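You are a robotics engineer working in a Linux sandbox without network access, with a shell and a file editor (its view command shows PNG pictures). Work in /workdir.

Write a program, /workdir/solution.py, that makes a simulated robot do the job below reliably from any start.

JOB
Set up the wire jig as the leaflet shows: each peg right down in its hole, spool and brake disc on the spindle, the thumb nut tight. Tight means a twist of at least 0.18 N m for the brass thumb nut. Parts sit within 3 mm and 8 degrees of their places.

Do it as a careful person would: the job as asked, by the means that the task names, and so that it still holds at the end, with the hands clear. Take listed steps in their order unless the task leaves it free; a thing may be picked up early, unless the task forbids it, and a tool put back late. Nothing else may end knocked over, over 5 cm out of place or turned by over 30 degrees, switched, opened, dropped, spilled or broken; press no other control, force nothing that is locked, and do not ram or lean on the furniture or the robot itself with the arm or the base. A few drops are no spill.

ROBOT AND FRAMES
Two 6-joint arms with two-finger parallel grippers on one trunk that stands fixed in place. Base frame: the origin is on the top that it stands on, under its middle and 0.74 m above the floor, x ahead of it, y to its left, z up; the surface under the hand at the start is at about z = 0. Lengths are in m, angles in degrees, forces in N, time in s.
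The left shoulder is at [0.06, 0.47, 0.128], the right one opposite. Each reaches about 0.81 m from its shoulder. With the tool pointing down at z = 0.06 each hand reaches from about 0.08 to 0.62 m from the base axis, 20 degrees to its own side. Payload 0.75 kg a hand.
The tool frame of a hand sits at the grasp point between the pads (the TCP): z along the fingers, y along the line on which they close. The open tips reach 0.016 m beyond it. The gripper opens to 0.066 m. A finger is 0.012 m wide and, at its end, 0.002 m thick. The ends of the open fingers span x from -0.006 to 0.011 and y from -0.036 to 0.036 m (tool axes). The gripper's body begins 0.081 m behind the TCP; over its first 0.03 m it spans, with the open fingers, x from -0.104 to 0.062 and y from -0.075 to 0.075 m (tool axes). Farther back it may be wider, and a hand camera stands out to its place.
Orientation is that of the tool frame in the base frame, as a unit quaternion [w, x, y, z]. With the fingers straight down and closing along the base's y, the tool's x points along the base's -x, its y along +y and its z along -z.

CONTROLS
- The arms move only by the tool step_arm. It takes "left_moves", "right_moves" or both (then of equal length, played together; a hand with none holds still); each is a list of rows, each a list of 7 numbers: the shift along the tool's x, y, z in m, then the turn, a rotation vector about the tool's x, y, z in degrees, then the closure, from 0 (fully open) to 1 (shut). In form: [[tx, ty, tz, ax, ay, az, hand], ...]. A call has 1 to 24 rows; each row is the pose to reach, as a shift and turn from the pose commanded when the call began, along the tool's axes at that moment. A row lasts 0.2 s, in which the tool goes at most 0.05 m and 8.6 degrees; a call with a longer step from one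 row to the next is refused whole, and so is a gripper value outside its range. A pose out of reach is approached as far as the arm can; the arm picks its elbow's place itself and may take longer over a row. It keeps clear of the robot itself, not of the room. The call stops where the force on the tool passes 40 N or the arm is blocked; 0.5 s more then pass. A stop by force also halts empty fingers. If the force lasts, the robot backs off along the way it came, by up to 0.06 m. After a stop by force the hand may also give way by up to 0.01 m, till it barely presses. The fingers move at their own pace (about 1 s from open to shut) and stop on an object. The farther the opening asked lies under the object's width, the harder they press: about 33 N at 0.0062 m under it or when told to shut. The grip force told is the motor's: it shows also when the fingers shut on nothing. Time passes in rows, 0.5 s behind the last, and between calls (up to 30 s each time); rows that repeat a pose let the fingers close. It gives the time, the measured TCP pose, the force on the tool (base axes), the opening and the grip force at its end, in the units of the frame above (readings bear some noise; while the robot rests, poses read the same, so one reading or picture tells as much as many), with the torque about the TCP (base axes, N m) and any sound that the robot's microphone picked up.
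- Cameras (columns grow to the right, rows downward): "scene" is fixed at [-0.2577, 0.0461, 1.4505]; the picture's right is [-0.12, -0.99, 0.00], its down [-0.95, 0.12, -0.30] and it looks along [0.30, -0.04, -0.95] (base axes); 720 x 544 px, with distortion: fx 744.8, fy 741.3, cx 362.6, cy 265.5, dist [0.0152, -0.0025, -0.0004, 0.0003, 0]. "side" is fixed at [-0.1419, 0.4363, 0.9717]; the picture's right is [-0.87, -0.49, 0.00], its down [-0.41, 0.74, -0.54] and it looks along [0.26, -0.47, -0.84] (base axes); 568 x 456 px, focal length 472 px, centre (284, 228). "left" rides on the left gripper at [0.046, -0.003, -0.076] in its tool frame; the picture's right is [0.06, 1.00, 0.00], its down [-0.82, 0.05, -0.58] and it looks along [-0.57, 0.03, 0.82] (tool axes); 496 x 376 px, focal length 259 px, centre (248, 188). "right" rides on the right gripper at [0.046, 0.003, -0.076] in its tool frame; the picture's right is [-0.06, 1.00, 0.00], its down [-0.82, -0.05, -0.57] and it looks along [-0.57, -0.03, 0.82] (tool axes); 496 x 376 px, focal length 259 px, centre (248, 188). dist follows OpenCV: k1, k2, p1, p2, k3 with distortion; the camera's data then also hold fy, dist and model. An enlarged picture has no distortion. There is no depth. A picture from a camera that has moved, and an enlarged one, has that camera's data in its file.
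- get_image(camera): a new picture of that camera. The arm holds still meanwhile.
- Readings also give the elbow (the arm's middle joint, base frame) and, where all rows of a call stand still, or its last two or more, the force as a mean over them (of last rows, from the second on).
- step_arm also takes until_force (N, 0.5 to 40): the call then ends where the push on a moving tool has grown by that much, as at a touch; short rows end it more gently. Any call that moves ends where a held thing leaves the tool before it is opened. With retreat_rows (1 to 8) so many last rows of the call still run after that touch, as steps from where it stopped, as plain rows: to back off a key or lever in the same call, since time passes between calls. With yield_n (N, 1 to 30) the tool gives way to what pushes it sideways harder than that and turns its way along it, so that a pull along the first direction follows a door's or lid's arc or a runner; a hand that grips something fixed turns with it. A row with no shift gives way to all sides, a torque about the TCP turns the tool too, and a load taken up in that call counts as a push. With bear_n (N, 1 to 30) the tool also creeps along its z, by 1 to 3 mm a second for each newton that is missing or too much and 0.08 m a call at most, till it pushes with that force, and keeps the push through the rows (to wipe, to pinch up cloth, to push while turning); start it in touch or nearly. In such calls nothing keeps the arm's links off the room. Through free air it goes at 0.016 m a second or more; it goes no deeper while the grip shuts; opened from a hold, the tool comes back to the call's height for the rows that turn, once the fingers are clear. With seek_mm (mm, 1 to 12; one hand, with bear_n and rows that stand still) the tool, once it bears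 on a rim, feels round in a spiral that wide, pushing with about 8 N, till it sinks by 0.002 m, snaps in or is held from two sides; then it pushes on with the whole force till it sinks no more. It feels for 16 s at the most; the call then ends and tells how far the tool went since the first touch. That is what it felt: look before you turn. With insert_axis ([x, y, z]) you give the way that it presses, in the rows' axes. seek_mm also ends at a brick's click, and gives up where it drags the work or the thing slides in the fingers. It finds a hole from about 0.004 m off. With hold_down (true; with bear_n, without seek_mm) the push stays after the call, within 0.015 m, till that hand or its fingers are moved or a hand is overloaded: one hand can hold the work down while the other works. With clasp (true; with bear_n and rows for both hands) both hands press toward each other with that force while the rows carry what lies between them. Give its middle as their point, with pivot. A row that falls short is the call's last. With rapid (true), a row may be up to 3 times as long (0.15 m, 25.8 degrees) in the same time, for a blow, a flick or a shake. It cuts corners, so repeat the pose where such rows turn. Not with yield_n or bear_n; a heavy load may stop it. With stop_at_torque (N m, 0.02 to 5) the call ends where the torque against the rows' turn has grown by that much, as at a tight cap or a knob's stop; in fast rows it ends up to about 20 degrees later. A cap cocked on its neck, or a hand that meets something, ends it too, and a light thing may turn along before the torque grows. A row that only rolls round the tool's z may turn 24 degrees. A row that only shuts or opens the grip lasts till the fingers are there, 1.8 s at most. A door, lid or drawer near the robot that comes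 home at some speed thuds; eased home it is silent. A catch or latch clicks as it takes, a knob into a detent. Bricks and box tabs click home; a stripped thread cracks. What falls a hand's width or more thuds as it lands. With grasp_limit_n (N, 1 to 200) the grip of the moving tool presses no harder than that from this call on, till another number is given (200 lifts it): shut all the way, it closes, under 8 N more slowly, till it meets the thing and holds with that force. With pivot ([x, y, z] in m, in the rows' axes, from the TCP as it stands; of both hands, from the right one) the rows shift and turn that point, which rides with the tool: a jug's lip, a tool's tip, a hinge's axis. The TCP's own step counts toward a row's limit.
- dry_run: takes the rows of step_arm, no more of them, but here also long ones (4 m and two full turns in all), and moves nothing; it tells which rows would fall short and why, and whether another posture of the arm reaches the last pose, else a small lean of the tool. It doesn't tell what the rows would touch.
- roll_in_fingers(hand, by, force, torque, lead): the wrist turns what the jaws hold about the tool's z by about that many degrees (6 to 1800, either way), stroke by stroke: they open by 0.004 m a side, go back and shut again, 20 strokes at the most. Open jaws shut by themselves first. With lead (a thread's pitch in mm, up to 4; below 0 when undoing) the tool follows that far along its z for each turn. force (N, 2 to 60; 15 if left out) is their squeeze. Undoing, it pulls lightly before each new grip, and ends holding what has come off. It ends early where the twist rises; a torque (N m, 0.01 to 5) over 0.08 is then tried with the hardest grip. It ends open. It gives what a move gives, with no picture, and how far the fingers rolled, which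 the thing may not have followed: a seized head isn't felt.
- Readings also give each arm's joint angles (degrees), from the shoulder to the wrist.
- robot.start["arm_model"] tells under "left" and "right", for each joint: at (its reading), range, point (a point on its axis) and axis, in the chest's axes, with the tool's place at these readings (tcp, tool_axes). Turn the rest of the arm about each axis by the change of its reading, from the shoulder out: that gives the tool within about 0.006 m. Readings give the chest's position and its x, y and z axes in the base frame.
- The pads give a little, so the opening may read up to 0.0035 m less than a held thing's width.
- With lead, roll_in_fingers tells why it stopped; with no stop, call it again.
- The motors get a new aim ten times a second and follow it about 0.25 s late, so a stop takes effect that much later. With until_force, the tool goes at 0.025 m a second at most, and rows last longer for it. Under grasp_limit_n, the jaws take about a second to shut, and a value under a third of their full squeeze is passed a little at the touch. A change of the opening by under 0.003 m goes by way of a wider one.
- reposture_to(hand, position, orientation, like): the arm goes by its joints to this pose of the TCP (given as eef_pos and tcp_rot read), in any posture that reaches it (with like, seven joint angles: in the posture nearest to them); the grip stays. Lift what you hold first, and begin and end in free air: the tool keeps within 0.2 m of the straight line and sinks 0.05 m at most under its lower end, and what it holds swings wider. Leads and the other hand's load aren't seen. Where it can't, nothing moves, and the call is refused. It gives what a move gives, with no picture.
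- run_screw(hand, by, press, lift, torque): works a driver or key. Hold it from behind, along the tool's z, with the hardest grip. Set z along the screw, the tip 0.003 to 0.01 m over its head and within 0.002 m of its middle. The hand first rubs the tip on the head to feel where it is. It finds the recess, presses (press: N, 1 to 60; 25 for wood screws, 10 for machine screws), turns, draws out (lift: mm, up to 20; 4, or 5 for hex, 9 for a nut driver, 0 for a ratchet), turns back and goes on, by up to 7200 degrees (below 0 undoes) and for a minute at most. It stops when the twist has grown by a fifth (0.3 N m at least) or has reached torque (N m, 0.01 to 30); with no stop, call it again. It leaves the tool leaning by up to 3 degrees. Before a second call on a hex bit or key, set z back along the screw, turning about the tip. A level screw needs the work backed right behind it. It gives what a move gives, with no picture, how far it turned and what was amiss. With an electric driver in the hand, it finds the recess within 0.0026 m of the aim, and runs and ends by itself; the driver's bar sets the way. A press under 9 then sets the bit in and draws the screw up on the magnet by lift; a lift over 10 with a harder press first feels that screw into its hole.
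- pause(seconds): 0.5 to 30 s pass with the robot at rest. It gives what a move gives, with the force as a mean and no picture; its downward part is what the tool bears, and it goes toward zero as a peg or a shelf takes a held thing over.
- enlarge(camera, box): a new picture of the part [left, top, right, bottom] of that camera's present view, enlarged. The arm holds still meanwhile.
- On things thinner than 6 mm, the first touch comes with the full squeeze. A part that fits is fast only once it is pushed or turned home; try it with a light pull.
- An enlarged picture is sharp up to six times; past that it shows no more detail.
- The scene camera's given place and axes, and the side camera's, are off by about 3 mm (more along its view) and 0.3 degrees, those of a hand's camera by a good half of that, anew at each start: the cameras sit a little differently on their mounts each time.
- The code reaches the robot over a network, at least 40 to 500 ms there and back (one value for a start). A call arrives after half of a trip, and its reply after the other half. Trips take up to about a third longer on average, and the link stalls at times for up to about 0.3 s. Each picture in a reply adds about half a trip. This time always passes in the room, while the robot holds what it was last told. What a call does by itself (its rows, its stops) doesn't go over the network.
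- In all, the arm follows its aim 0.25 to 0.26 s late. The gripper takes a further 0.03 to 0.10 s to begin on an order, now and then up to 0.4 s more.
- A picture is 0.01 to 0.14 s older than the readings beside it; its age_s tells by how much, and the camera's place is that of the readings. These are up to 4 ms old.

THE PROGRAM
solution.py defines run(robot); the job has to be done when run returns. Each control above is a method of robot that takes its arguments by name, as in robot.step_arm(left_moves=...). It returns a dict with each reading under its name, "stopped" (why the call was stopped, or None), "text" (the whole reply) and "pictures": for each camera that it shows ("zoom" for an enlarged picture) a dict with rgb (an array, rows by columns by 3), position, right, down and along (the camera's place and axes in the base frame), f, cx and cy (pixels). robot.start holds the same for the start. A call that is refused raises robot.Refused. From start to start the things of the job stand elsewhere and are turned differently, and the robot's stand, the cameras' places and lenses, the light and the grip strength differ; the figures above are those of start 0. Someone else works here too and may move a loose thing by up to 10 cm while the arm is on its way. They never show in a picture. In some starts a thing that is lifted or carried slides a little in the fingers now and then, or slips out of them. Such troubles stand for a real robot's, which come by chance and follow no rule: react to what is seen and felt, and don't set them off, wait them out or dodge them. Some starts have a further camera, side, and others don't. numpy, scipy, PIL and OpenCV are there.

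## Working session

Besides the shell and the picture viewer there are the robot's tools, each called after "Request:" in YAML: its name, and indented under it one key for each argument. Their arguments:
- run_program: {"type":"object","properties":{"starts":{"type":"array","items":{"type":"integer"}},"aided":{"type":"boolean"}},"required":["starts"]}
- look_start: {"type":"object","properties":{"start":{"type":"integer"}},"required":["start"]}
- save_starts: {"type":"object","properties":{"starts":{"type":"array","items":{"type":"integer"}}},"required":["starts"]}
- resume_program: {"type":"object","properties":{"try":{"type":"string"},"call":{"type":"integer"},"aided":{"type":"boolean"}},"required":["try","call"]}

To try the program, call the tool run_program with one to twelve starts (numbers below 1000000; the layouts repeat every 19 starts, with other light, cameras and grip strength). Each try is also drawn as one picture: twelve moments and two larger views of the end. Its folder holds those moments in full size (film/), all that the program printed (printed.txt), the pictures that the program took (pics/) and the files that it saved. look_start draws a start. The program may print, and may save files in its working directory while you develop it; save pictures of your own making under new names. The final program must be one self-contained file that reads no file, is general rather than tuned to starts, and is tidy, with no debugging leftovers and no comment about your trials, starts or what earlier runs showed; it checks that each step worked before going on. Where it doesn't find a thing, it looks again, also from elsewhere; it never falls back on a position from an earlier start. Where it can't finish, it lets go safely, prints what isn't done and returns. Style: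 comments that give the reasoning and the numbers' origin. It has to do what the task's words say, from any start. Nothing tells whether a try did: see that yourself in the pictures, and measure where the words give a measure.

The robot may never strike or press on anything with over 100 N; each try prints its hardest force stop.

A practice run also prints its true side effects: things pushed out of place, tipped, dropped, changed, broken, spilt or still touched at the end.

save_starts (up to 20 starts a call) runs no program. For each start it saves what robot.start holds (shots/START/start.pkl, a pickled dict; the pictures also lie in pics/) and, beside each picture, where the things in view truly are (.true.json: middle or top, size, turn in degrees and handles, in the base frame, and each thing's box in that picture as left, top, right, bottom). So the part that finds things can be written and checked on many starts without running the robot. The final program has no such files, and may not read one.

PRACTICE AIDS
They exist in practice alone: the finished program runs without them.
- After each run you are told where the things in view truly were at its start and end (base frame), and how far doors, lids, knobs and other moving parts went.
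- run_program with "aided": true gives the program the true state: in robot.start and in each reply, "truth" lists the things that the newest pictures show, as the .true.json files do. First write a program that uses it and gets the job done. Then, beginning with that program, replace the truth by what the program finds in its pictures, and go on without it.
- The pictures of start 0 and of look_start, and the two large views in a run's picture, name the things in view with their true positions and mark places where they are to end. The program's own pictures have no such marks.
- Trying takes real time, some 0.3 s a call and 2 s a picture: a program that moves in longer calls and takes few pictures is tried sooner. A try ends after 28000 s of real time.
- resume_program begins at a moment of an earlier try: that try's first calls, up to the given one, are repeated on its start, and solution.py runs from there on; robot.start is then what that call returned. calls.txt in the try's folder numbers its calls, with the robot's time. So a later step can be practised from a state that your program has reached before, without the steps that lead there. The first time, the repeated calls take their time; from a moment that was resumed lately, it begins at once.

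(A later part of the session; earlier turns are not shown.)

```bash
cd /workdir/dev; cat src/20_view.py src/22_solid.py src/23_edges.py src/25_jig.py src/26_leaflet.py
```

```text
class View:
    """A picture with its camera. T is the camera's pose: right, down, along, place."""

    def __init__(self, picture):
        self.rgb = np.asarray(picture["rgb"])
        self.f = np.array([picture["f"], picture.get("fy", picture["f"])], float)
        self.c = np.array([picture["cx"], picture["cy"]], float) - PIXEL_CENTRE
        self.radial = np.asarray(picture.get("dist", [0, 0]), float)[:2]
        axes = np.array([picture["right"], picture["down"], picture["along"]]).T
        self.T = pose(Rotation.from_matrix(axes).as_matrix(), picture["position"])
        self.size = np.array(self.rgb.shape[1::-1])
        self.hidden = np.zeros(self.rgb.shape[:2], np.uint8)

    @property
    def eye(self):
        return self.T[:3, 3]

    def pixels(self):
        return np.stack(np.meshgrid(*map(np.arange, self.size)), -1)

    def project(self, points):
        X = (np.asarray(points) - self.eye) @ self.T[:3, :3]
        n = X[..., :2] / np.maximum(X[..., 2:], 1e-4)
        if self.radial.any():
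            r2 = np.minimum((n ** 2).sum(-1, keepdims=True), 1.0)
            n = n * (1 + self.radial[0] * r2 + self.radial[1] * r2 ** 2)
        return n * self.f + self.c

    def on_level(self, uv, z):
        """Where the rays of these pixels meet the height z (pictures without distortion)."""
        n = (np.asarray(uv, float) - self.c) / self.f
        d = np.concatenate([n, np.ones_like(n[..., :1])], -1) @ self.T[:3, :3].T
        return self.eye + d * (z - self.eye[2]) / np.minimum(d[..., 2:], -1e-3)

    def shows(self, uv, margin=2):
        """Which pixels lie in the picture and aren't hidden."""
        inside = ((uv >= margin) & (uv <= self.size - 1 - margin)).all(-1)
        ij = np.clip(uv, 0, self.size - 1).round().astype(int)
        return inside & (self.hidden[ij[..., 1], ij[..., 0]] == 0)

    def hide(self, points):
        """Mark what lies behind the convex body of these points."""
        points = points[(points - self.eye) @ self.T[:3, 2] > 0.02]
        if len(points):
            cv2.fillConvexPoly(self.hidden, cv2.convexHull(self.project(points).astype(np.int32)), 1)

    def sample(self, uv, image=None):
        uv = np.asarray(uv, np.float32)
        grid = uv if uv.ndim == 3 else uv.reshape(1, -1, 2)
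        out = cv2.remap(self.rgb if image is None else image, grid, None, cv2.INTER_LINEAR,
                        borderMode=cv2.BORDER_REPLICATE)
        return out.reshape(uv.shape[:-1] + out.shape[2:]).astype(np.float32)

    def colours(self, points):
        return self.sample(self.project(points)) + 1

    def box_round(self, points):
        """The box, of the picture's own shape, that holds these points."""
        uv = self.project(points).reshape(-1, 2)
        lo, hi = uv.min(0), uv.max(0)
        half = self.size / 2 * np.clip(((hi - lo) / self.size).max(), 1 / 6, 1)
        mid = np.clip((lo + hi) / 2, half, self.size - half)
        return [float(v) for v in (*(mid - half), *(mid + half))]


def from_above(views, low, high, step):
    """Views of one fixed camera, joined and redrawn as if it looked straight down. A level
    circle is then a circle of one size wherever it lies; a pixel is `step` wide on the table."""
    eye = views[0].eye
    w, h = (round((high[k] - low[k]) / step) for k in (0, 1))
    plan = View(dict(rgb=np.zeros((h, w, 3), np.float32), f=eye[2] / step, position=eye,
                     cx=(eye[0] - low[0]) / step, cy=(high[1] - eye[1]) / step,
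                     right=[1, 0, 0], down=[0, -1, 0], along=[0, 0, -1]))
    table, seen = plan.on_level(plan.pixels(), 0.0), np.zeros((h, w), bool)
    for view in views:
        uv = view.project(table)
        part, rgb = view.shows(uv), view.sample(uv)
        both = part & seen
        if both.sum() > 500:    # each picture has an exposure of its own
            rgb *= np.median((plan.rgb[both] + 1) / (rgb[both] + 1), axis=0)
        plan.rgb[part] = rgb[part]
        seen |= part
    plan.hidden[~seen] = 1
    return plan
class Solid:
    """A turned part. Its profile, as (radius, height) in mm, runs from the middle of the top
    face down the outside; height 0 is the face that it rests on. `bore` is the radius of the
    hole's mouth in the top face, `grip` the height at which the pads take it."""

    def __init__(self, name, profile, bore=0.0, grip=9):
        self.name, self.profile, self.bore, self.grip = name, np.array(profile) * MM, bore * MM, grip * MM
        self.radius, self.height = self.profile.max(0)
        self.tip = np.array([0, 0, self.profile[-1, 1]])
        self.middle, self.span = UP * self.height / 2, self.height / 2
        self.head = Solid(name, [*profile[:4], (0, 0)]) if self.tip[2] < 0 else self

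    def shown(self, T):
        """What shows of the part at rest: a standing peg has its pin in a hole."""
        return self.head if stands(T) else self

    def corners(self, T, margin):
        r = self.radius + margin
        return apply(T, [[x, y, z] for x in (-r, r) for y in (-r, r)
                         for z in (self.tip[2] - margin, self.height + margin)])

    def outline(self, eye):
        """Points on the edges that show from `eye`, and the edges' directions (own frame)."""
        steps = np.diff(self.profile, axis=0)
        normals = np.c_[-steps[:, 1], steps[:, 0]]
        points, tangents = [], []
        rims = [(*self.profile[k], normals[k - 1:k + 1]) for k in range(1, len(steps))]
        if self.bore:
            rims.append((self.bore, self.height, normals[:1]))
        for r, z, faces in rims:
            a = np.linspace(0, 2 * math.pi, int(12 + r / (0.5 * MM)), endpoint=False)
            out = np.c_[np.cos(a), np.sin(a), 0 * a]
            facing = faces[:, :1] * (out @ eye - r) + faces[:, 1:] * (eye[2] - z) > 0
            points += list((r * out + z * UP)[facing.any(0)])
            tangents += list(np.cross(UP, out)[facing.any(0)])
        level = math.hypot(*eye[:2])
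        for (r, z), (dr, dz) in zip(self.profile, steps):
            if dr == 0 and dz < -4 * MM and level > r:      # a long side: its two flanks show
                for sign in (1, -1):
                    out = heading(math.atan2(eye[1], eye[0]) + sign * math.acos(r / level))
                    heights = np.arange(z - MM, z + dz, -2 * MM)
                    points += [r * out + h * UP for h in heights]
                    tangents += [UP] * len(heights)
        points, clear = np.array(points), np.ones(len(points), bool)
        slices = np.vstack([self.profile[:-1] + steps * k / 8 for k in range(8)])
        for r, z in slices:     # another slice of the part may lie between a point and the eye
            t = (z - points[:, 2]) / (eye[2] - points[:, 2])
            crossing = points + t[:, None] * (eye - points)
            clear &= (t < 1e-3) | (t > 1) | (np.hypot(*crossing[:, :2].T) > r - 0.1 * MM)
        return points[clear], np.array(tangents)[clear]


class Drawing:
    """Flat polygons, with their corners in mm, to be fitted like a Solid."""

    def __init__(self, polygons, spacing):
        self.points, self.tangents = [], []
        for polygon in polygons:
            corners = np.c_[polygon, np.zeros(len(polygon))] * MM
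            for a, b in zip(corners, np.roll(corners, -1, axis=0)):
                n = round(np.linalg.norm(b - a) / spacing)
                self.points += [a + (b - a) * (k + 0.5) / n for k in range(n)]
                self.tangents += [unit(b - a)] * n
        self.points, self.tangents = np.array(self.points), np.array(self.tangents)
        self.middle, self.span = self.points.mean(0), self.points.std(0).max()

    def outline(self, eye):
        return self.points, self.tangents


def rectangle(left, bottom, right, top):
    return [(left, bottom), (right, bottom), (right, top), (left, top)]


def peg(name, radius):
    return Solid(name, [(0, 18), (radius - 1, 18), (radius, 16.9), (radius, 0), (2.8, 0), (2.8, -10), (2, -11), (0, -11)])


BLACK, RED, WHITE = peg("black peg", 12), peg("red peg", 9), peg("white peg", 6)
SPOOL = Solid("spool", [(0, 26), (28, 26), (28, 23), (26.5, 23), (26.5, 3), (28, 3), (28, 0), (0, 0)], bore=4.3, grip=15)
OTHER_SPOOL = Solid("spare spool", [(0, 26), (30, 26), (30, 23), (28, 23), (28, 3), (30, 3), (30, 0), (0, 0)], bore=4.3)
DISC = Solid("brake disc", [(0, 10), (17, 10), (18, 8.9), (18, 0), (0, 0)], bore=5.4, grip=7.5)
NUT = Solid("thumb nut", [(0, 14), (12.8, 14), (13.7, 13), (13.7, 3.5), (7, 3.5), (7, 0), (0, 0)], bore=4.2, grip=10)
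SPINDLE = Solid("spindle", [(0, 52), (4, 52), (4, 0), (0, 0)])
PEGS = (BLACK, RED, WHITE)
class Edges:
    """For each pixel of a view and each of 12 directions, how far the next edge of that
    direction is (directional chamfer matching). Steps of log brightness count, as they are
    the same in light and shade."""

    def __init__(self, view, blur=1.2):
        self.view, self.slack = view, 2 * blur
        soft = np.log(cv2.GaussianBlur(view.rgb.astype(np.float32), (0, 0), blur) + DARK)
        gx, gy = (cv2.Sobel(soft, cv2.CV_32F, *d, scale=0.125) for d in ((1, 0), (0, 1)))
        xx, yy, xy = (gx * gx).mean(2), (gy * gy).mean(2), (gx * gy).mean(2)
        angle = 0.5 * np.arctan2(2 * xy, xx - yy)
        strength = np.sqrt(0.5 * (xx + yy + np.hypot(xx - yy, 2 * xy)))
        # An edge is a ridge of the gradient that stands out from the grain round it.
        coarse = np.clip(strength[::3, ::3] * 5000, 0, 255).astype(np.uint8)
        grain = cv2.resize(cv2.medianBlur(coarse, 15), tuple(view.size)) / 5000
        edge = strength > np.maximum(OVER_GRAIN * grain, FAINTEST_EDGE / blur)
        edge &= cv2.dilate(view.hidden, np.ones((7, 7), np.uint8)) == 0
        normal = np.stack([np.cos(angle), np.sin(angle)], -1)
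        for sign in (1, -1):
            edge &= strength >= view.sample(view.pixels() + sign * normal, strength)
        self.far = np.empty((12, *edge.shape), np.float32)
        for k in range(12):     # a doubled angle is the same for both senses of an edge
            others = ~edge | (np.abs(wrap(2 * angle - k * math.pi / 6)) > 40 * DEG)
            self.far[k] = cv2.distanceTransform(others.astype(np.uint8), cv2.DIST_L2, 3)

    def trace(self, shape, T):
        """The shape's edge points that show in the pose T, and their directions' numbers."""
        points, tangents = shape.outline(apply(inverse(T), self.view.eye))
        uv = self.view.project(apply(T, points))
        du, dv = (self.view.project(apply(T, points + 0.1 * MM * tangents)) - uv).T
        # A rim seen edge-on crowds its points; one to each 1.5 mm of the picture is kept.
        _, kept = np.unique((uv / (15 * np.hypot(du, dv).max())).round(), axis=0, return_index=True)
        return points[kept], np.round(np.arctan2(du, -dv)[kept] / math.pi * 12).astype(int) % 12

    def fit(self, shape, T, reach, axes=np.eye(3)):
        """(score from 0 to 1, pose) of the shape's best pose near T. `reach` gives how far it
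        may be shifted along, and turned about, the columns of `axes`. A random search that
        narrows round its best finds."""
        view, dice = self.view, np.random.default_rng(0)
        reach, middle = np.asarray(reach, float), apply(T, shape.middle)
        stray = (reach[:3].max() + reach[3:].max() * shape.span) * view.f[0] / np.linalg.norm(middle - view.eye)
        best, found = np.zeros((1, 6)), T
        for level in range(7):
            points, ways = self.trace(shape, found)
            width, count = (0.4 * 0.5 ** level, 40) if level else (1, int(np.clip(stray ** 2, 200, 3000)))
            tries = best[:, None] + width * dice.uniform(-1, 1, (len(best), count, 6))
            tries = np.vstack([best, tries.reshape(-1, 6)]).clip(-1, 1)
            R = Rotation.from_rotvec((tries[:, 3:] * reach[3:]) @ axes.T).as_matrix()
            shift = middle + (tries[:, :3] * reach[:3]) @ axes.T
            uv = view.project((apply(T, points) - middle) @ R.transpose(0, 2, 1) + shift[:, None])
            j, i = np.moveaxis(np.clip(uv, 0, view.size - 1).round().astype(int), -1, 0)
            shows = view.shows(uv)
            near = np.clip(1 - self.far[ways, i, j] / max(self.slack, 0.15 * width * stray), 0, 1)
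            score = (near * shows).sum(1) / np.maximum(shows.sum(1), 0.7 * len(points))
            order = np.argsort(0.01 * (tries ** 2 * (reach > 0)).sum(1) - score)[:20]
            best, k = tries[order], order[0]
            found = pose(R[k] @ T[:3, :3], R[k] @ (T[:3, 3] - middle) + shift[k])
        # A straight edge matches much of a small shape, so its worst direction counts as well.
        weights = np.cos((ways - np.arange(12)[:, None]) * math.pi / 12) ** 4 * shows[k]
        return math.sqrt(score[k] * (weights @ near[k] / (weights.sum(1) + 1e-6)).min()), found

    def search(self, shape, poses, allowed, most):
        """In a view from above: the best places for the shape, turned and raised as in one of
        `poses`, where the mask `allowed` is set."""
        view = self.view
        near = [cv2.convertScaleAbs(np.clip(1 - far / (1.25 * self.slack), 0, 1), alpha=255) for far in self.far]
        (w, h), best, which = view.size, np.zeros(allowed.shape, np.float32), np.zeros(allowed.shape, np.uint8)
        for k, T in enumerate(poses):
            T = shifted(T, at_height(view.eye - apply(T, shape.middle), 0))     # right under the camera
            points, ways = self.trace(shape, T)
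            offsets = (view.project(apply(T, points)) - view.c).round().astype(int)
            marks = np.unique(np.c_[offsets, ways], axis=0)
            total = np.zeros((h, w), np.uint16)
            for dx, dy, way in marks[(np.abs(marks[:, :2]) < view.size).all(1)]:
                total[max(-dy, 0):h - max(dy, 0), max(-dx, 0):w - max(dx, 0)] += \
                    near[way][max(dy, 0):h - max(-dy, 0), max(dx, 0):w - max(-dx, 0)]
            score = total * np.float32(1 / len(marks))
            which[score > best] = k
            best = np.maximum(best, score)
        best[~allowed], found = 0, []
        for _ in range(most):
            _, top, _, (j, i) = cv2.minMaxLoc(best)
            if top > 0:
                T = poses[which[i, j]]
                middle = apply(T, shape.middle)
                found.append(shifted(T, view.on_level([j, i], middle[2]) - middle))
                cv2.circle(best, (j, i), int(np.abs(offsets).max()), 0, -1)
        return found
GRID = np.array([[i * PITCH, j * PITCH, 0.0] for j in range(-2, 3) for i in range(-2, 3)])


def dark_spots(rgb, size):
    """Middles of the roundish spots, up to `size` pixels wide, that are much darker than
    what lies round them."""
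    grey = cv2.GaussianBlur(np.asarray(rgb, np.float32).mean(2), (0, 0), 0.7)
    n = 2 * int(size) + 1
    ground = cv2.morphologyEx(grey, cv2.MORPH_CLOSE, cv2.getStructuringElement(cv2.MORPH_ELLIPSE, (n, n)))
    dark = ((grey < 0.65 * ground) & (ground > 35)).astype(np.uint8)
    _, labels, stats, middles = cv2.connectedComponentsWithStats(dark)
    spots = []
    for k, (x, y, w, h, area) in enumerate(stats):
        if k and area >= 6 and x > 0 and y > 0 and x + w < grey.shape[1] and y + h < grey.shape[0]:
            spread = np.linalg.eigvalsh(np.cov(np.nonzero(labels[y:y + h, x:x + w] == k), bias=True)) + 1 / 12
            full = 4 * math.pi * math.sqrt(spread[0] * spread[1])    # an ellipse's area
            if area > 0.93 * full and spread[0] > 0.1 * spread[1]:
                spots.append([*middles[k], 4 * math.sqrt(spread[1])])
    return np.array(spots).reshape(-1, 3)


def match(points, marks, tolerance):
    """Index pairs of the points that have a mark within the tolerance, and of those marks."""
    if not len(points) or not len(marks):
        return np.zeros(0, int), np.zeros(0, int)
    d = np.linalg.norm(points[:, None, :2] - marks[None, :, :2], axis=2)
    near = np.nonzero(d.min(1) < tolerance)[0]
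    return near, d.argmin(1)[near]


def fit_lattice(marks, pitch, nodes, tolerance):
    """The level pose that lays most of the nodes on marks, and how many those are."""
    best, count = None, 0
    for middle in marks:
        d = marks - middle
        for step in d[np.abs(np.hypot(d[:, 0], d[:, 1]) - pitch) < tolerance]:
            R = rot([0, 0, math.atan2(step[1], step[0])])
            for node in nodes:
                T = pose(R, middle - R @ node)
                n = len(match(apply(T, nodes), marks, 2 * tolerance)[0])
                if n > count:
                    best, count = T, n
        if count == len(nodes):
            break
    for _ in range(2 if best is not None else 0):
        i, j = match(apply(best, nodes), marks, 2 * tolerance)
        best, count = level_fit(nodes[i], marks[j]), len(i)
    return best, count


def find_jig(plan):
    """The plate's pose (x towards the spindle, origin in its middle hole), or None."""
    size = 2 * HOLE_R * plan.f[0] / (plan.eye[2] - PLATE_Z)
    spots = dark_spots(plan.rgb, 1.2 * size)
    spots = spots[np.abs(spots[:, 2] / size - 1) < 0.4]
    marks = plan.on_level(spots[:, :2], PLATE_Z)
    # Only spots with two neighbours a pitch away can be holes.
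    d = np.linalg.norm(marks[:, None] - marks[None], axis=2)
    T, count = fit_lattice(marks[(np.abs(d - PITCH) < 1.5 * MM).sum(1) >= 2], PITCH, GRID, 1.5 * MM)
    if count < 21:      # with fewer, a whole row might be missing
        return None
    # The brown board shows beside the plate on the spindle's side only.
    board = [[x, y, BOARD_Z - PLATE_Z] for x in (0.115, 0.135, 0.15) for y in (-0.06, -0.045, 0.045, 0.06)]

    def brownness(T):
        rgb = plan.colours(apply(T, board))
        return np.median(rgb[:, 0] / rgb[:, 2])

    *_, second, best = sorted((T @ spin(k * math.pi / 2) for k in range(4)), key=brownness)
    dbg('jig', count, brownness(best), brownness(second), best[:3, 3] * 1e3, math.atan2(best[1, 0], best[0, 0]) / DEG)  # DBG
    return best if brownness(best) > 1.15 * brownness(second) else None


def camera_from_holes(view, holes, doubt):
    """The camera's true pose from the plate's holes, with its weight (inverse covariance), or
    None. view.T is the guess; where it puts the holes may be wrong by `doubt`."""
    spots = dark_spots(view.rgb, 0.06 * view.f[0])
    spots = spots[view.shows(spots[:, :2])]
    marks = view.on_level(spots[:, :2], PLATE_Z)
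    width = spots[:, 2] / view.f[0] * ((marks - view.eye) @ view.T[:3, 2])
    sized = (width > HOLE_R) & (width < 3.2 * HOLE_R)
    spots, marks, guess = spots[sized, :2], marks[sized], view.T
    loose = np.r_[[doubt] * 3, [doubt / 0.25] * 3]

    def place(x):
        view.T = pose(rot(x[3:]) @ guess[:3, :3], guess[:3, 3] + x[:3])

    def misfit(x, i, j):
        place(x)
        return np.r_[(view.project(holes[j]) - spots[i]).ravel() / SPOT_NOISE, x / loose]

    shifts = [np.zeros(3)]
    if doubt > PITCH / 4 and len(marks):    # any hole near the most central spot may be its own
        mark = marks[np.linalg.norm(marks - np.median(marks, 0), axis=1).argmin()]
        shifts = [hole - mark for hole in holes if apart(hole, mark) < 2 * doubt]
    best, top = None, 0
    for shift in shifts:
        x, fit = np.r_[shift, 0, 0, 0], None
        for tolerance in (min(PITCH / 4, 2 * doubt), 3 * MM, MM):
            place(x)
            i, j = match(view.on_level(spots, PLATE_Z), holes, tolerance)
            if len(i) < 3:
                fit = None
                break
            fit = least_squares(misfit, x, args=(i, j), loss="soft_l1", f_scale=2, x_scale=loose)
            x = fit.x
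        if fit is not None:
            place(x)
            # Holes that should show and don't speak against a fit that is off by a row.
            score = len(i) - 0.5 * (view.shows(view.project(holes), 8).sum() - len(i)) * (len(shifts) > 1)
            if score > top:
                J = fit.jac[:-6]
                best, top = (view.T, J.T @ J, len(i)), score
    view.T = guess
    if best is None or (len(shifts) > 1 and top < 8):
        return None
    # However sharp the picture, the readings beside it have their rounding and noise.
    C, H, count = best
    noise = np.diag(np.r_[[0.15 * MM] * 3, [0.05 * DEG] * 3] ** -2)
    return C, H - H @ np.linalg.solve(H + noise, H), count
# The leaflet is an A3 sheet that leans back by 30 degrees. Its frame: the origin in the middle
# of its lower edge, x to the right, y up the sheet. Drawn here, in mm: its border and its three
# dark pictures of the board. The last of them is the one "from above".
LEAFLET_AXES, LEAFLET_Z = rot([0, 0, -90 * DEG]) @ rot([60 * DEG, 0, 0]), 0.009
PANEL_LINES = [rectangle(85.8, 10, 182.6, 78), rectangle(91, 13.5, 153, 74.8)]
PANEL = Drawing(PANEL_LINES, 3 * MM)
LEAFLET = Drawing([rectangle(-210, 0, 210, 297), PANEL_LINES[0],
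                   [(-40.6, 85.5), (55.4, 69.3), (40.6, 10), (-55.8, 27)],
                   [(-175.6, 260.3), (-78.8, 244), (-93.6, 185.4), (-190.4, 202)]], 15 * MM)
PANEL_MIDDLE, PANEL_SCALE = np.array([0.122, 0.0442, 0.0]), 0.361


def find_leaflet(view):
    """The leaflet's pose, or None. It stands ahead of the robot and faces it."""
    edges = Edges(view, blur=0.8)
    finds = [edges.fit(LEAFLET, pose(LEAFLET_AXES, [x, y, LEAFLET_Z]), [0.05, 0.05, 0, 0, 0, 20 * DEG])
             for x in np.arange(0.27, 0.62, 0.08) for y in np.arange(-0.24, 0.25, 0.08)]
    score, T = edges.fit(LEAFLET, max(finds, key=lambda f: f[0])[1], [0.01, 0.01, 0.006, 0, 0, 2 * DEG])
    dbg('leaflet', score, sorted(round(float(f[0]), 2) for f in finds)[-4:])  # DBG
    return T if score > LEAFLET_SCORE else None


def read_pattern(view, leaflet):
    """{hole's number: kind of peg} from the picture "from above", or None if it isn't clear."""
    score, T = Edges(view).fit(PANEL, leaflet, [0.015, 0.015, 0.015, 0, 0, 3 * DEG], leaflet[:3, :3])
    pattern = {}
    for hole, node in enumerate(PANEL_MIDDLE + PANEL_SCALE * GRID):
        # Printed radii in mm: a hole 1.1, a white peg 2.2, a red one 3.2, a black one 4.3.
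        core, rim, plate = (np.median(view.colours(apply(T, node + r * MM * ring(8))), 0) for r in (0.5, 2.7, 5.5))
        core, rim = core / plate, rim / plate
        NODES.append((core, rim))  # DBG
        if rim[0] > 1.5 * rim[1]:
            pattern[hole] = RED
        elif rim.mean() < 0.6 and core.mean() < 0.6:
            pattern[hole] = BLACK
        elif core.mean() > 1.15:
            pattern[hole] = WHITE
        elif core.mean() > 0.95 or rim.mean() < 0.8:    # no empty hole either
            return None
    dbg('panel', score)  # DBG
    return pattern if score > 0.4 and pattern else None
```

```bash
cd /workdir/dev; cat src/27_bench.py src/30_arm.py
```

```text
BLOCK = Drawing([rectangle(-75, -75, 75, 75)], 6 * MM)
BLOCK_HOLES = box_points([-0.05, -0.05, 0], [0.05, 0.05, 0], 0.05)


class Part:
    def __init__(self, kind, T, score=1.0):
        self.kind, self.T, self.score = kind, T, score

    @property
    def middle(self):
        return apply(self.T, self.kind.middle)

    def overlaps(self, other):
        return apart(self.middle, other.middle) < 0.9 * (self.kind.radius + other.kind.radius)


def distinct(parts):
    """The parts by falling score, without those that overlap a better one."""
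    kept = []
    for part in sorted(parts, key=lambda part: -part.score):
        if not any(map(part.overlaps, kept)):
            kept.append(part)
    return kept


def lying(kind, way, place, tilt=90 * DEG):
    """The pose of a part on the ground at `place`, tilted with its top towards `way`."""
    R = rot([0, 0, way]) @ rot([0, tilt, 0])
    lowest = (kind.profile @ [-math.sin(tilt), math.cos(tilt)]).min()
    return pose(R, np.asarray(place) - at_height(R @ kind.middle, lowest))


def on_head(kind, place):
    return lying(kind, 0, place, math.pi)


def fallen(kind, place, ways):
    """Poses of a tipped part. The black peg is so wide that it also rests on its pin and its
    rim, which lie 11 mm apart along it and 10 mm across: at 48 degrees."""
    return [lying(kind, 2 * math.pi * k / ways, place, tilt * DEG)
            for tilt in ((90, 48) if kind is BLACK else (90,)) for k in range(ways)]


def coloured_like(view, kind, T):
    """Whether the colour at that pose fits the kind, on its upper face or half way down. The
    limits are wide: a side takes on the ground's colour, and gleams make black grey."""
    around = np.median(view.colours(apply(T, kind.middle) + (kind.radius + 15 * MM) * ring(16)).mean(1))
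    for height in [kind.height / 2] + [kind.height * stands(T)] * (not tipped(T)):
        r, g, b = np.median(view.colours(apply(T, 0.65 * kind.radius * ring(16) + height * UP)), 0)
        light, grey = (r + g + b) / 3 / around, max(r, g, b) < 1.6 * min(r, g, b) + 8
        COL[:] = [r, g, b, light]  # DBG
        if {BLACK: grey and light < 1.0, SPOOL: grey and light < 1.2, OTHER_SPOOL: grey and light < 1.2,
                WHITE: grey and light > 0.35, RED: r > 1.3 * g and b > 0.65 * g, DISC: b > 1.2 * r,
                NUT: g > 0.65 * r and (r > 1.3 * b or light > 1.0)}[kind]:
            return True
    return False


def refit(edges, kind, T, reach, turn=25 * DEG):
    """The best find of a part that rests as at the pose T, within `reach` of it."""
    score, T = edges.fit(kind.shown(T), T, [reach, reach, 0, 0, 0, turn * tipped(T)])
    return Part(kind, T, score * coloured_like(edges.view, kind, T))


def box_gap(points, T, low, high):
    """Signed distances of points from a box."""
    local = apply(inverse(T), points)
    d = np.maximum(low - local, local - high)
    return np.linalg.norm(np.maximum(d, 0), axis=1) + np.minimum(d.max(1), 0)


def post_gap(points, T, radius, bottom, top):
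    """Signed distances of points from a cylinder round the z axis of T."""
    x, y, z = apply(inverse(T), points).T
    side, end = np.hypot(x, y) - radius, np.maximum(bottom - z, z - top)
    return np.hypot(np.maximum(side, 0), np.maximum(end, 0)) + np.minimum(np.maximum(side, end), 0)


class Bench:
    """What stands on the table, as far as it has been seen."""

    def __init__(self, shoulders):
        self.jig = self.leaflet = self.block = None
        self.loose, self.fitted = [], []
        # The trunk is a foot, a pole that leans back and a head on it. Each arm stands on a
        # drum on a flat plate.
        self.posts = [rod([0, 0, 0], [0, 0, 0.05], 0.05), rod([0, 0, 0.05], [0, 0, 0.1], 0.032),
                      rod([0, 0, 0.06], [-0.14, 0, 0.54], 0.022), rod([-0.15, 0, 0.52], [-0.15, 0, 0.68], 0.028),
                      rod([-0.125, -0.058, 0.64], [-0.125, 0.058, 0.64], 0.043)]
        for shoulder in shoulders:
            self.posts += [rod(at_height(shoulder, 0), at_height(shoulder, top), radius)
                           for top, radius in ((0.17, 0.058), (0.02, 0.11))]

    @property
    def holes(self):
        return apply(self.jig, GRID)

    @property
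    def spindle(self):
        return pose(np.eye(3), at_height(apply(self.jig, [SPINDLE_X, 0, 0]), COLLAR_Z))

    def slabs(self):
        """The plate, the peg block and the jig's board as boxes, the highest first."""
        slabs = []
        if self.jig is not None:
            slabs += [(self.jig, [-0.086, -0.086, -1], [0.086, 0.086, 0]),
                      (self.jig, [-0.100, -0.100, -1], [0.168, 0.092, BOARD_Z - PLATE_Z])]
        if self.block is not None:
            slabs.insert(1, (self.block, [-BLOCK_HALF, -BLOCK_HALF, -1], [BLOCK_HALF, BLOCK_HALF, 0]))
        return slabs

    def gaps(self, points, but=(), slabs=True):
        """Each point's distance from the nearest thing on the table, the parts `but` left out."""
        gaps = [box_gap(points, *slab) for slab in self.slabs() if slabs]
        gaps += [post_gap(points, *post) for post in self.posts]
        gaps += [post_gap(points, part.T, part.kind.radius, part.kind.tip[2], part.kind.height)
                 for part in self.loose + self.fitted if part not in but]
        if self.jig is not None:
            gaps.append(post_gap(points, self.spindle, 0.005, 0, SPINDLE.height))
        if self.leaflet is not None:
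            gaps.append(box_gap(points, self.leaflet, [-0.215, -0.01, -0.2], [0.215, 0.3, 0.004]))
        return np.min(gaps, axis=0)

    def level(self, place):
        """The height of the ground there."""
        for frame, low, high in self.slabs():
            if box_gap(at_height(place, 0)[None], frame, low, high)[0] < 0:
                return frame[2, 3] + high[2]
        return 0.0

    def rest(self, view, kind, T):
        """A pose found on the table's level, moved along the line of sight onto what is there.
        A peg stands in a hole only, so one that isn't on the plate is in the block."""
        middle = apply(T, kind.middle)
        pixel = view.project(middle)
        level = self.level(view.on_level(pixel, middle[2] + BLOCK_Z))
        if kind in PEGS and stands(T):
            level = max(level, BLOCK_Z)
        return shifted(T, view.on_level(pixel, middle[2] + level) - middle)

    def clearings(self, near):
        """Places on the table to set a part down, the roomiest first; 9 cm is room enough."""
        spots = box_points([0.14, -0.34, 0], [0.44, 0.34, 0], 0.04)
        room = np.minimum(self.gaps(spots), 0.09) - 0.1 * np.linalg.norm(spots - near, axis=1)
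        return spots[np.argsort(-room)]

    def veil(self, plan, arms):
        """Mark what the robot and the leaflet hide in a view from above."""
        for T, radius, bottom, top in self.posts + arms:
            plan.hide(apply(T, np.vstack([radius * ring(12) + z * UP for z in np.linspace(bottom, top, 8)])))
        if self.leaflet is not None:
            plan.hide(apply(self.leaflet, box_points([-0.21, 0, 0], [0.21, 0.297, 0], 0.05)))
        return plan

    def open_ground(self, plan):
        """The pixels of a view from above in which a loose part might show."""
        mask = 1 - plan.hidden
        taken = [(part.middle, part.kind.radius) for part in self.fitted] + [(self.spindle[:3, 3], 0.012)]
        for place, radius in taken:
            cv2.circle(mask, [int(v) for v in plan.project(place)], int(radius * plan.f[0] / plan.eye[2]), 0, -1)
        return mask > 0

    def spot_block(self, edges):
        """The peg block's pose, or None. Pegs in its 3 x 3 holes speak for a find."""
        poses = [pose(rot([0, 0, k * 2 * DEG]), BLOCK_Z * UP) for k in range(45)]
        pegs = np.array([part.middle for part in self.loose if part.kind in PEGS])
        best, top = None, 0.56
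        for T in edges.search(BLOCK, poses, self.open_ground(edges.view), 4):
            score, T = edges.fit(BLOCK, T, [3 * MM, 3 * MM, 0, 0, 0, 2 * DEG])
            score += 0.05 * len(match(apply(T, BLOCK_HOLES), pegs, 4 * MM)[0])
            dbg('block', score, T[:3, 3] * 1e3)  # DBG
            if score > top and apart(T[:3, 3], self.jig[:3, 3]) > 2 * BLOCK_HALF:
                best, top = T, score
        return best

    def spot(self, edges, kind, poses):
        """The parts of a kind that a view from above seems to show in one of these poses. Seen
        askew, a part's foot may be taken for its top, hence the reach of the second fit."""
        places = edges.search(kind.shown(poses[0]), poses, self.open_ground(edges.view), 14)
        parts = [refit(edges, kind, self.rest(edges.view, kind, T), 0.5 * kind.height, 15 * DEG) for T in places]
        return [part for part in parts if part.score > WORTH_A_LOOK and not any(map(part.overlaps, self.fitted))]

    def lacking(self, wanted, least):
        """The kinds of which fewer are listed, with that score at least, than `wanted` has."""
        return [kind for kind in dict.fromkeys(wanted)
                if sum(part.kind is kind and part.score > least for part in self.loose) < wanted.count(kind)]

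    def take_in(self, plan, wanted):
        """List the loose things that a view from above shows. `wanted` has the kind of each part
        still to be fitted; where too few stand, fallen ones are sought."""
        edges = Edges(plan, blur=1.0)
        for kind in dict.fromkeys(wanted + [OTHER_SPOOL] * (SPOOL in wanted)):
            self.loose = distinct(self.loose + self.spot(edges, kind, [np.eye(4)]))
        block = self.spot_block(edges)
        self.block = self.block if block is None else block
        for kind in self.lacking(wanted, SURE):
            found = self.spot(edges, kind, fallen(kind, np.zeros(3), 24))
            self.loose = distinct(self.loose + found + self.spot(edges, kind, [on_head(kind, np.zeros(3))]))
        dbg('loose', *[f'{p.kind.name[:3]}{p.score:.2f}({p.middle[0]*1e3:.0f},{p.middle[1]*1e3:.0f},{p.T[2,2]:.0f})' for p in self.loose])  # DBG

    def correct(self, part, seen):
        """Replace an entry by what was seen from close by, if anything. The block and its other
        pegs were listed from the same far view as a peg in it, so they are as far off."""
        self.loose.remove(part)
        if seen is None:
            return
        if self.level(part.middle) == BLOCK_Z and stands(part.T) and stands(seen.T):
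            shift = at_height(seen.middle - part.middle, 0)
            for other in self.loose:
                other.T = shifted(other.T, shift * (self.level(other.middle) == BLOCK_Z))
            self.block = shifted(self.block, shift)
        self.loose = [other for other in self.loose if not other.overlaps(seen)] + [seen]

    def identify(self, edges, part, reach):
        """The part as a close view shows it near its listed place, or None. Unless it is
        clearly found as listed, its other ways of resting are tried. In deep shade a weak find
        will do, if it is just where a clear one was listed."""
        kind, ground = part.kind, at_height(part.middle, self.level(part.middle))
        standing = upright(ground if ground[2] > 0 else ground - kind.tip)      # in a hole, or on its pin
        finds = [refit(edges, kind, part.T, reach)]
        if kind in (*PEGS, NUT) and not tipped(part.T):     # only a pin or boss tells which way up it is
            finds.append(refit(edges, kind, on_head(kind, ground) if stands(part.T) else standing, reach))
        if max(find.score for find in finds) < SURE:
            finds += [refit(edges, kind, T, reach) for T in [standing, *fallen(kind, ground, 8)]]
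        best = max(finds, key=lambda find: find.score)
        dbg('identify', kind.name, np.array([f.score for f in finds]), (best.middle - part.middle) * 1e3)  # DBG
        confirmed = part.score > LIKELY and best is finds[0] and apart(best.middle, part.middle) < 3 * MM
        return best if best.score > (WORTH_A_LOOK if confirmed else LIKELY) else None
class Chain:
    """The arm's kinematics as the motors read them, from robot.start["arm_model"]."""

    def __init__(self, start, side):
        model = start["arm_model"][side]
        self.used = [k for k, axis in enumerate(model["axis"]) if any(axis)]
        chest = pose(np.array(start["chest axes"]).T, start["chest position"])
        self.at = np.radians(model["at"])[self.used]
        self.limits = np.radians(model["range"])[self.used]
        self.points = apply(chest, np.array(model["point"])[self.used])
        self.axes = [unit(chest[:3, :3] @ model["axis"][k]) for k in self.used]
        axes = Rotation.from_matrix(np.array(model["tool_axes"]).T).as_matrix()
        self.tool = chest @ pose(axes, model["tcp"])
        self.shoulder = self.points[1]

    def frames(self, q):
        """The tool's pose, and a point on each joint's axis with that axis."""
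        G, points, axes = np.eye(4), [], []
        for axis, point, turn in zip(self.axes, self.points, q - self.at):
            axes.append(G[:3, :3] @ axis)
            points.append(G[:3, :3] @ point + G[:3, 3])
            R = rot(axis * turn)
            G = G @ pose(R, point - R @ point)
        return G @ self.tool, np.array(points), np.array(axes)

    def forward(self, q):
        return self.frames(q)[0]

    def solve(self, T, q):
        """Joint angles near q that give the pose T, or None (Newton's method)."""
        for _ in range(25):
            F, points, axes = self.frames(q)
            error = np.r_[T[:3, 3] - F[:3, 3], rotvec(T[:3, :3] @ F[:3, :3].T)]
            if np.abs(error).max() < 1e-5:
                return q
            J = np.vstack([np.cross(axes, F[:3, 3] - points).T, axes.T])
            step = np.linalg.solve(J.T @ J + 1e-6 * np.eye(6), J.T @ error)
            q = q + step * min(1, 0.5 / np.abs(step).max())
        return None

    def posture(self, T):
        """The elbow-up posture for the pose T, or None if it isn't well within reach."""
        wrist = T[:3, 3] - WRIST_TO_TCP * T[:3, 2]
        if not NEAR_REACH < np.linalg.norm(wrist - self.shoulder) < FAR_REACH:
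            return None
        q = np.radians([0.0, 10.0, 85.0, 0.0, 85.0, 0.0])
        for joint, way in ((0, wrist - self.shoulder), (5, -T[:3, 0])):
            F, _, axes = self.frames(q)
            now = F[:3, 3] - self.shoulder if joint == 0 else -F[:3, 0]
            q[joint] += wrap(math.atan2(way[1], way[0]) - math.atan2(now[1], now[0])) * np.sign(axes[joint][2])
        q = self.solve(T, q)
        return None if q is None else wrap(q)

    def allows(self, q, margin):
        """Whether the joints are that far from their limits, and the wrist isn't near straight,
        where two of its joints would swing wildly."""
        return (q > self.limits[:, 0] + margin).all() and (q < self.limits[:, 1] - margin).all() and q[4] > 8 * DEG + margin


class Arm:
    """One arm. All poses that go in and out are true ones, in the jig's world: the
    difference from the readings is learnt from what the hand's camera sees."""

    # Spread of the unknowns: 6 joint zeros, the camera's place and turn on the hand, the
    # arm's place in the scene camera's world, and the droop of 4 joints per metre of lever.
    PRIOR = np.r_[[3 * DEG] * 6, [2 * MM] * 3, [0.2 * DEG] * 3, 10 * MM, 10 * MM, 2 * MM,
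                  1.5 * DEG, 1.5 * DEG, 3 * DEG, 3 * DEG]

    def __init__(self, robot, side):
        self.robot, self.side = robot, side
        self.chain = Chain(robot.start, side)
        self.mount = inverse(self.chain.tool) @ View(robot.start["pictures"][side]).T
        self.errors, self.sightings = np.zeros(len(self.PRIOR)), []
        self.note(robot.start)
        self.aim, self.friction, self.rested = self.q + SAG, FRICTION, False
        self.closure = 0.0
        self.blank = robot.start["pictures"][side]

    def note(self, reply):
        """Keep the readings of a reply. The pose is told more finely than the joints."""
        self.reply, side = reply, self.side
        w, x, y, z = reply[side + "_tcp_rot"]
        T = pose(Rotation.from_quat([x, y, z, w]).as_matrix(), reply[side + "_eef_pos"])
        told = np.radians(reply[side + "_joint angles"])[self.chain.used]
        fine = self.chain.solve(T, told)
        self.q = told if fine is None or np.abs(fine - told).max() > DEG else fine
        self.width = reply[side + "_grip_width"]
        return reply

    # ---- readings and truth

    def levers(self, q):
        """The lever of the hand's weight about each of the four middle joints."""
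        T, points, axes = self.chain.frames(q)
        return np.cross(axes, T[:3, 3] - 0.6 * WRIST_TO_TCP * T[:3, 2] - points)[1:5, 2]

    def joint_errors(self, q):
        return self.errors[:6] + np.r_[0, self.errors[15:] * self.levers(q), 0]

    def true_pose(self, q):
        return shifted(self.chain.forward(q + self.joint_errors(q)), self.errors[12:15])

    @property
    def T(self):
        return self.true_pose(self.q)

    @property
    def camera(self):
        """The camera's true pose in the tool's frame."""
        return pose(rot(self.errors[9:12]) @ self.mount[:3, :3], self.mount[:3, 3] + self.errors[6:9])

    def joints_for(self, T, near=None):
        """The joint readings at which the tool truly has the pose T, or None."""
        T = shifted(T, -self.errors[12:15])
        q = self.chain.posture(T) if near is None else self.chain.solve(T, near + self.joint_errors(near))
        if q is None:
            return None
        q = q - self.joint_errors(q - self.joint_errors(q))
        return q if self.chain.allows(q, LIMIT_MARGIN if near is None else DEG) else None

    def learn(self, C, weight):
        """Take in that the camera now truly has the pose C; `weight` is the inverse of that
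        pose's covariance."""
        self.sightings.append((self.q.copy(), self.levers(self.q), C, weight))
        self.reckon()

    def reckon(self, move=np.eye(4)):
        """Fit the errors to all sightings (Gauss-Newton), after a move of the plate they refer to."""
        self.sightings = [(q, levers, move @ seen, W) for q, levers, seen, W in self.sightings]
        for _ in range(3):
            H, g = np.diag(self.PRIOR ** -2), -self.errors * self.PRIOR ** -2
            for q, levers, seen, W in self.sightings:
                T, points, axes = self.chain.frames(q + self.errors[:6] + np.r_[0, self.errors[15:] * levers, 0])
                model = T @ self.camera
                J = np.zeros((6, len(g)))
                J[:, :6] = np.vstack([np.cross(axes, model[:3, 3] - points).T, axes.T])
                J[:3, 6:9] = J[3:, 9:12] = T[:3, :3]
                J[:3, 12:15] = np.eye(3)
                J[:, 15:] = J[:, 1:5] * levers
                miss = np.r_[seen[:3, 3] - model[:3, 3] - self.errors[12:15],
                             rotvec(seen[:3, :3] @ model[:3, :3].T)]
                H, g = H + J.T @ W @ J, g + J.T @ W @ miss
            self.errors = self.errors + np.linalg.solve(H, g)

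    def links(self):
        """Upper arm, forearm and hand as rods."""
        T, joints, _ = self.chain.frames(self.q)
        return [rod(joints[1], joints[2], 0.04), rod(joints[2], joints[4], 0.04), rod(joints[4], T[:3, 3], 0.06)]

    # ---- seeing

    def frame(self, picture):
        """A View of a picture of this hand, at the camera's true pose, the fingers masked."""
        view = View(picture)
        view.T = self.camera
        for sign in (1, -1):
            view.hide((FINGER_OUTLINE + [0, self.width / 2, 0]) * [1, sign, 1])
        view.T = self.T @ self.camera
        return view

    def look(self, box=None):
        """A new picture; with a box, that part of it enlarged."""
        if not self.rested:
            self.note(self.robot.pause(seconds=0.5))    # the joints creep a little after a move
            self.rested = True
        if box is None:
            picture = self.robot.get_image(camera=self.side)["pictures"][self.side]
        else:
            picture = self.robot.enlarge(camera=self.side, box=box)["pictures"]["zoom"]
        view = self.frame(picture)
        keep_view(self, view, picture)  # DBG
        return view

    # ---- moving

    def send(self, aims, **options):
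        """One step_arm call through these joint aims. Rows count from the pose last commanded."""
        origin = inverse(self.chain.forward(self.aim))
        rows = []
        for aim in aims:
            D = origin @ self.chain.forward(aim)
            rows.append([float(v) for v in (*D[:3, 3], *np.degrees(rotvec(D[:3, :3])), self.closure)])
        before = self.q
        try:
            reply = self.note(self.robot.step_arm(**{self.side + "_moves": rows}, **options))
        except self.robot.Refused as refusal:
            raise Trouble(f"a move was refused: {refusal}") from None
        self.rested = False
        keep_move(self, before, aims, options)  # DBG
        self.aim = np.array(aims[-1])
        if reply["stopped"]:
            self.aim = self.q.copy()      # a stop makes the measured pose the commanded one
            raise Trouble(f"the {self.side} arm was stopped: {reply['stopped']}")

    def rows_between(self, a, b):
        """Aims from a to b, halved till each step fits in a row."""
        D = inverse(self.chain.forward(a)) @ self.chain.forward(b)
        if np.linalg.norm(D[:3, 3]) < ROW_SHIFT and np.linalg.norm(rotvec(D[:3, :3])) < ROW_TURN:
            return [b]
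        return self.rows_between(a, (a + b) / 2) + self.rows_between((a + b) / 2, b)

    def follow(self, path, free=True):
        """Move through these joint readings. A joint moves only once its aim leads it by its
        friction, so each aim is put that far ahead, in the way that the joint has to go."""
        aims, aim, q = [], self.aim.copy(), self.q.copy()
        way, run = np.zeros(6), np.zeros(6)
        for goal in path:
            moving = np.abs(goal - q) > STILL
            new = np.where(moving, np.sign(goal - q), way)
            run = np.where(new == way, run, 0) + np.where(moving, np.abs(goal - q), 0)
            way, q = new, np.where(moving, goal, q)
            ahead = q + SAG + way * self.friction
            aims += self.rows_between(aim, ahead)
            aim = ahead
        for k in range(0, len(aims), MOST_ROWS):
            self.send(aims[k:k + MOST_ROWS])
        if free:
            # The commanded pose is never told; a joint's miss shows how far the reckoning is off.
            self.aim = self.aim + ADAPT * (self.q - q)
            beyond = np.clip((self.q - q) * way, -0.5 * DEG, 0.5 * DEG) * (run > 0.5 * DEG)
            self.friction = np.clip(self.friction - 0.04 * beyond, 0.5 * FRICTION, 2 * FRICTION)

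    def line(self, goals, step):
        """Joint readings along straight lines through these true poses, a row per `step`."""
        path, A, q = [], self.T, self.q
        for B in goals:
            n = max(1, math.ceil(np.linalg.norm(A[:3, 3] - B[:3, 3]) / step),
                    math.ceil(np.linalg.norm(rotvec(A[:3, :3].T @ B[:3, :3])) / (0.7 * ROW_TURN)))
            for k in range(n):
                q = self.joints_for(between(A, B, (k + 1) / n), q)
                if q is None:
                    raise Trouble("the arm doesn't reach there")
                path.append(q)
            A = B
        return path

    def slide(self, *goals, step=0.015, free=True):
        self.follow(self.line(goals, step), free)

    def miss(self, goal, point):
        """How far a point of the tool is from where the goal pose has it."""
        return apply(goal, point) - apply(self.T, point)

    def settle(self, goal, point, tolerance, tries=4):
        """Correct until a point of the tool is where the goal pose has it, within `tolerance`
        sideways and twice that in height."""
        for _ in range(tries):
            miss = self.miss(goal, point)
            if math.hypot(*miss[:2]) < tolerance and abs(miss[2]) < 2 * tolerance:
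                break
            self.slide(goal)

    def grip(self, width, **options):
        """Open or shut the fingers to that width, with the arm still."""
        self.closure = float(np.clip(1 - width / FULL_OPENING, 0, 1))
        self.send([self.aim] * 2, **options)

    def relax(self):
        """Stop pressing: aim each joint at where it is."""
        self.send(self.rows_between(self.aim, self.q + SAG) + [self.q + SAG])

    def roll(self, angle, **options):
        """Turn the wrist alone to that reading; gives the twist on it, as a mean at rest."""
        aim = np.r_[self.aim[:5], angle]
        rows = math.ceil(abs(angle - self.aim[5]) / (22 * DEG))     # such a row may turn 24 degrees
        self.send([*np.linspace(self.aim, aim, rows + 1)[1:], aim, aim], **options)
        return self.reply[self.side + "_ft_torque"][2]


class Trouble(Exception):
    """A step didn't work; the caller lets go safely and tries again."""
```

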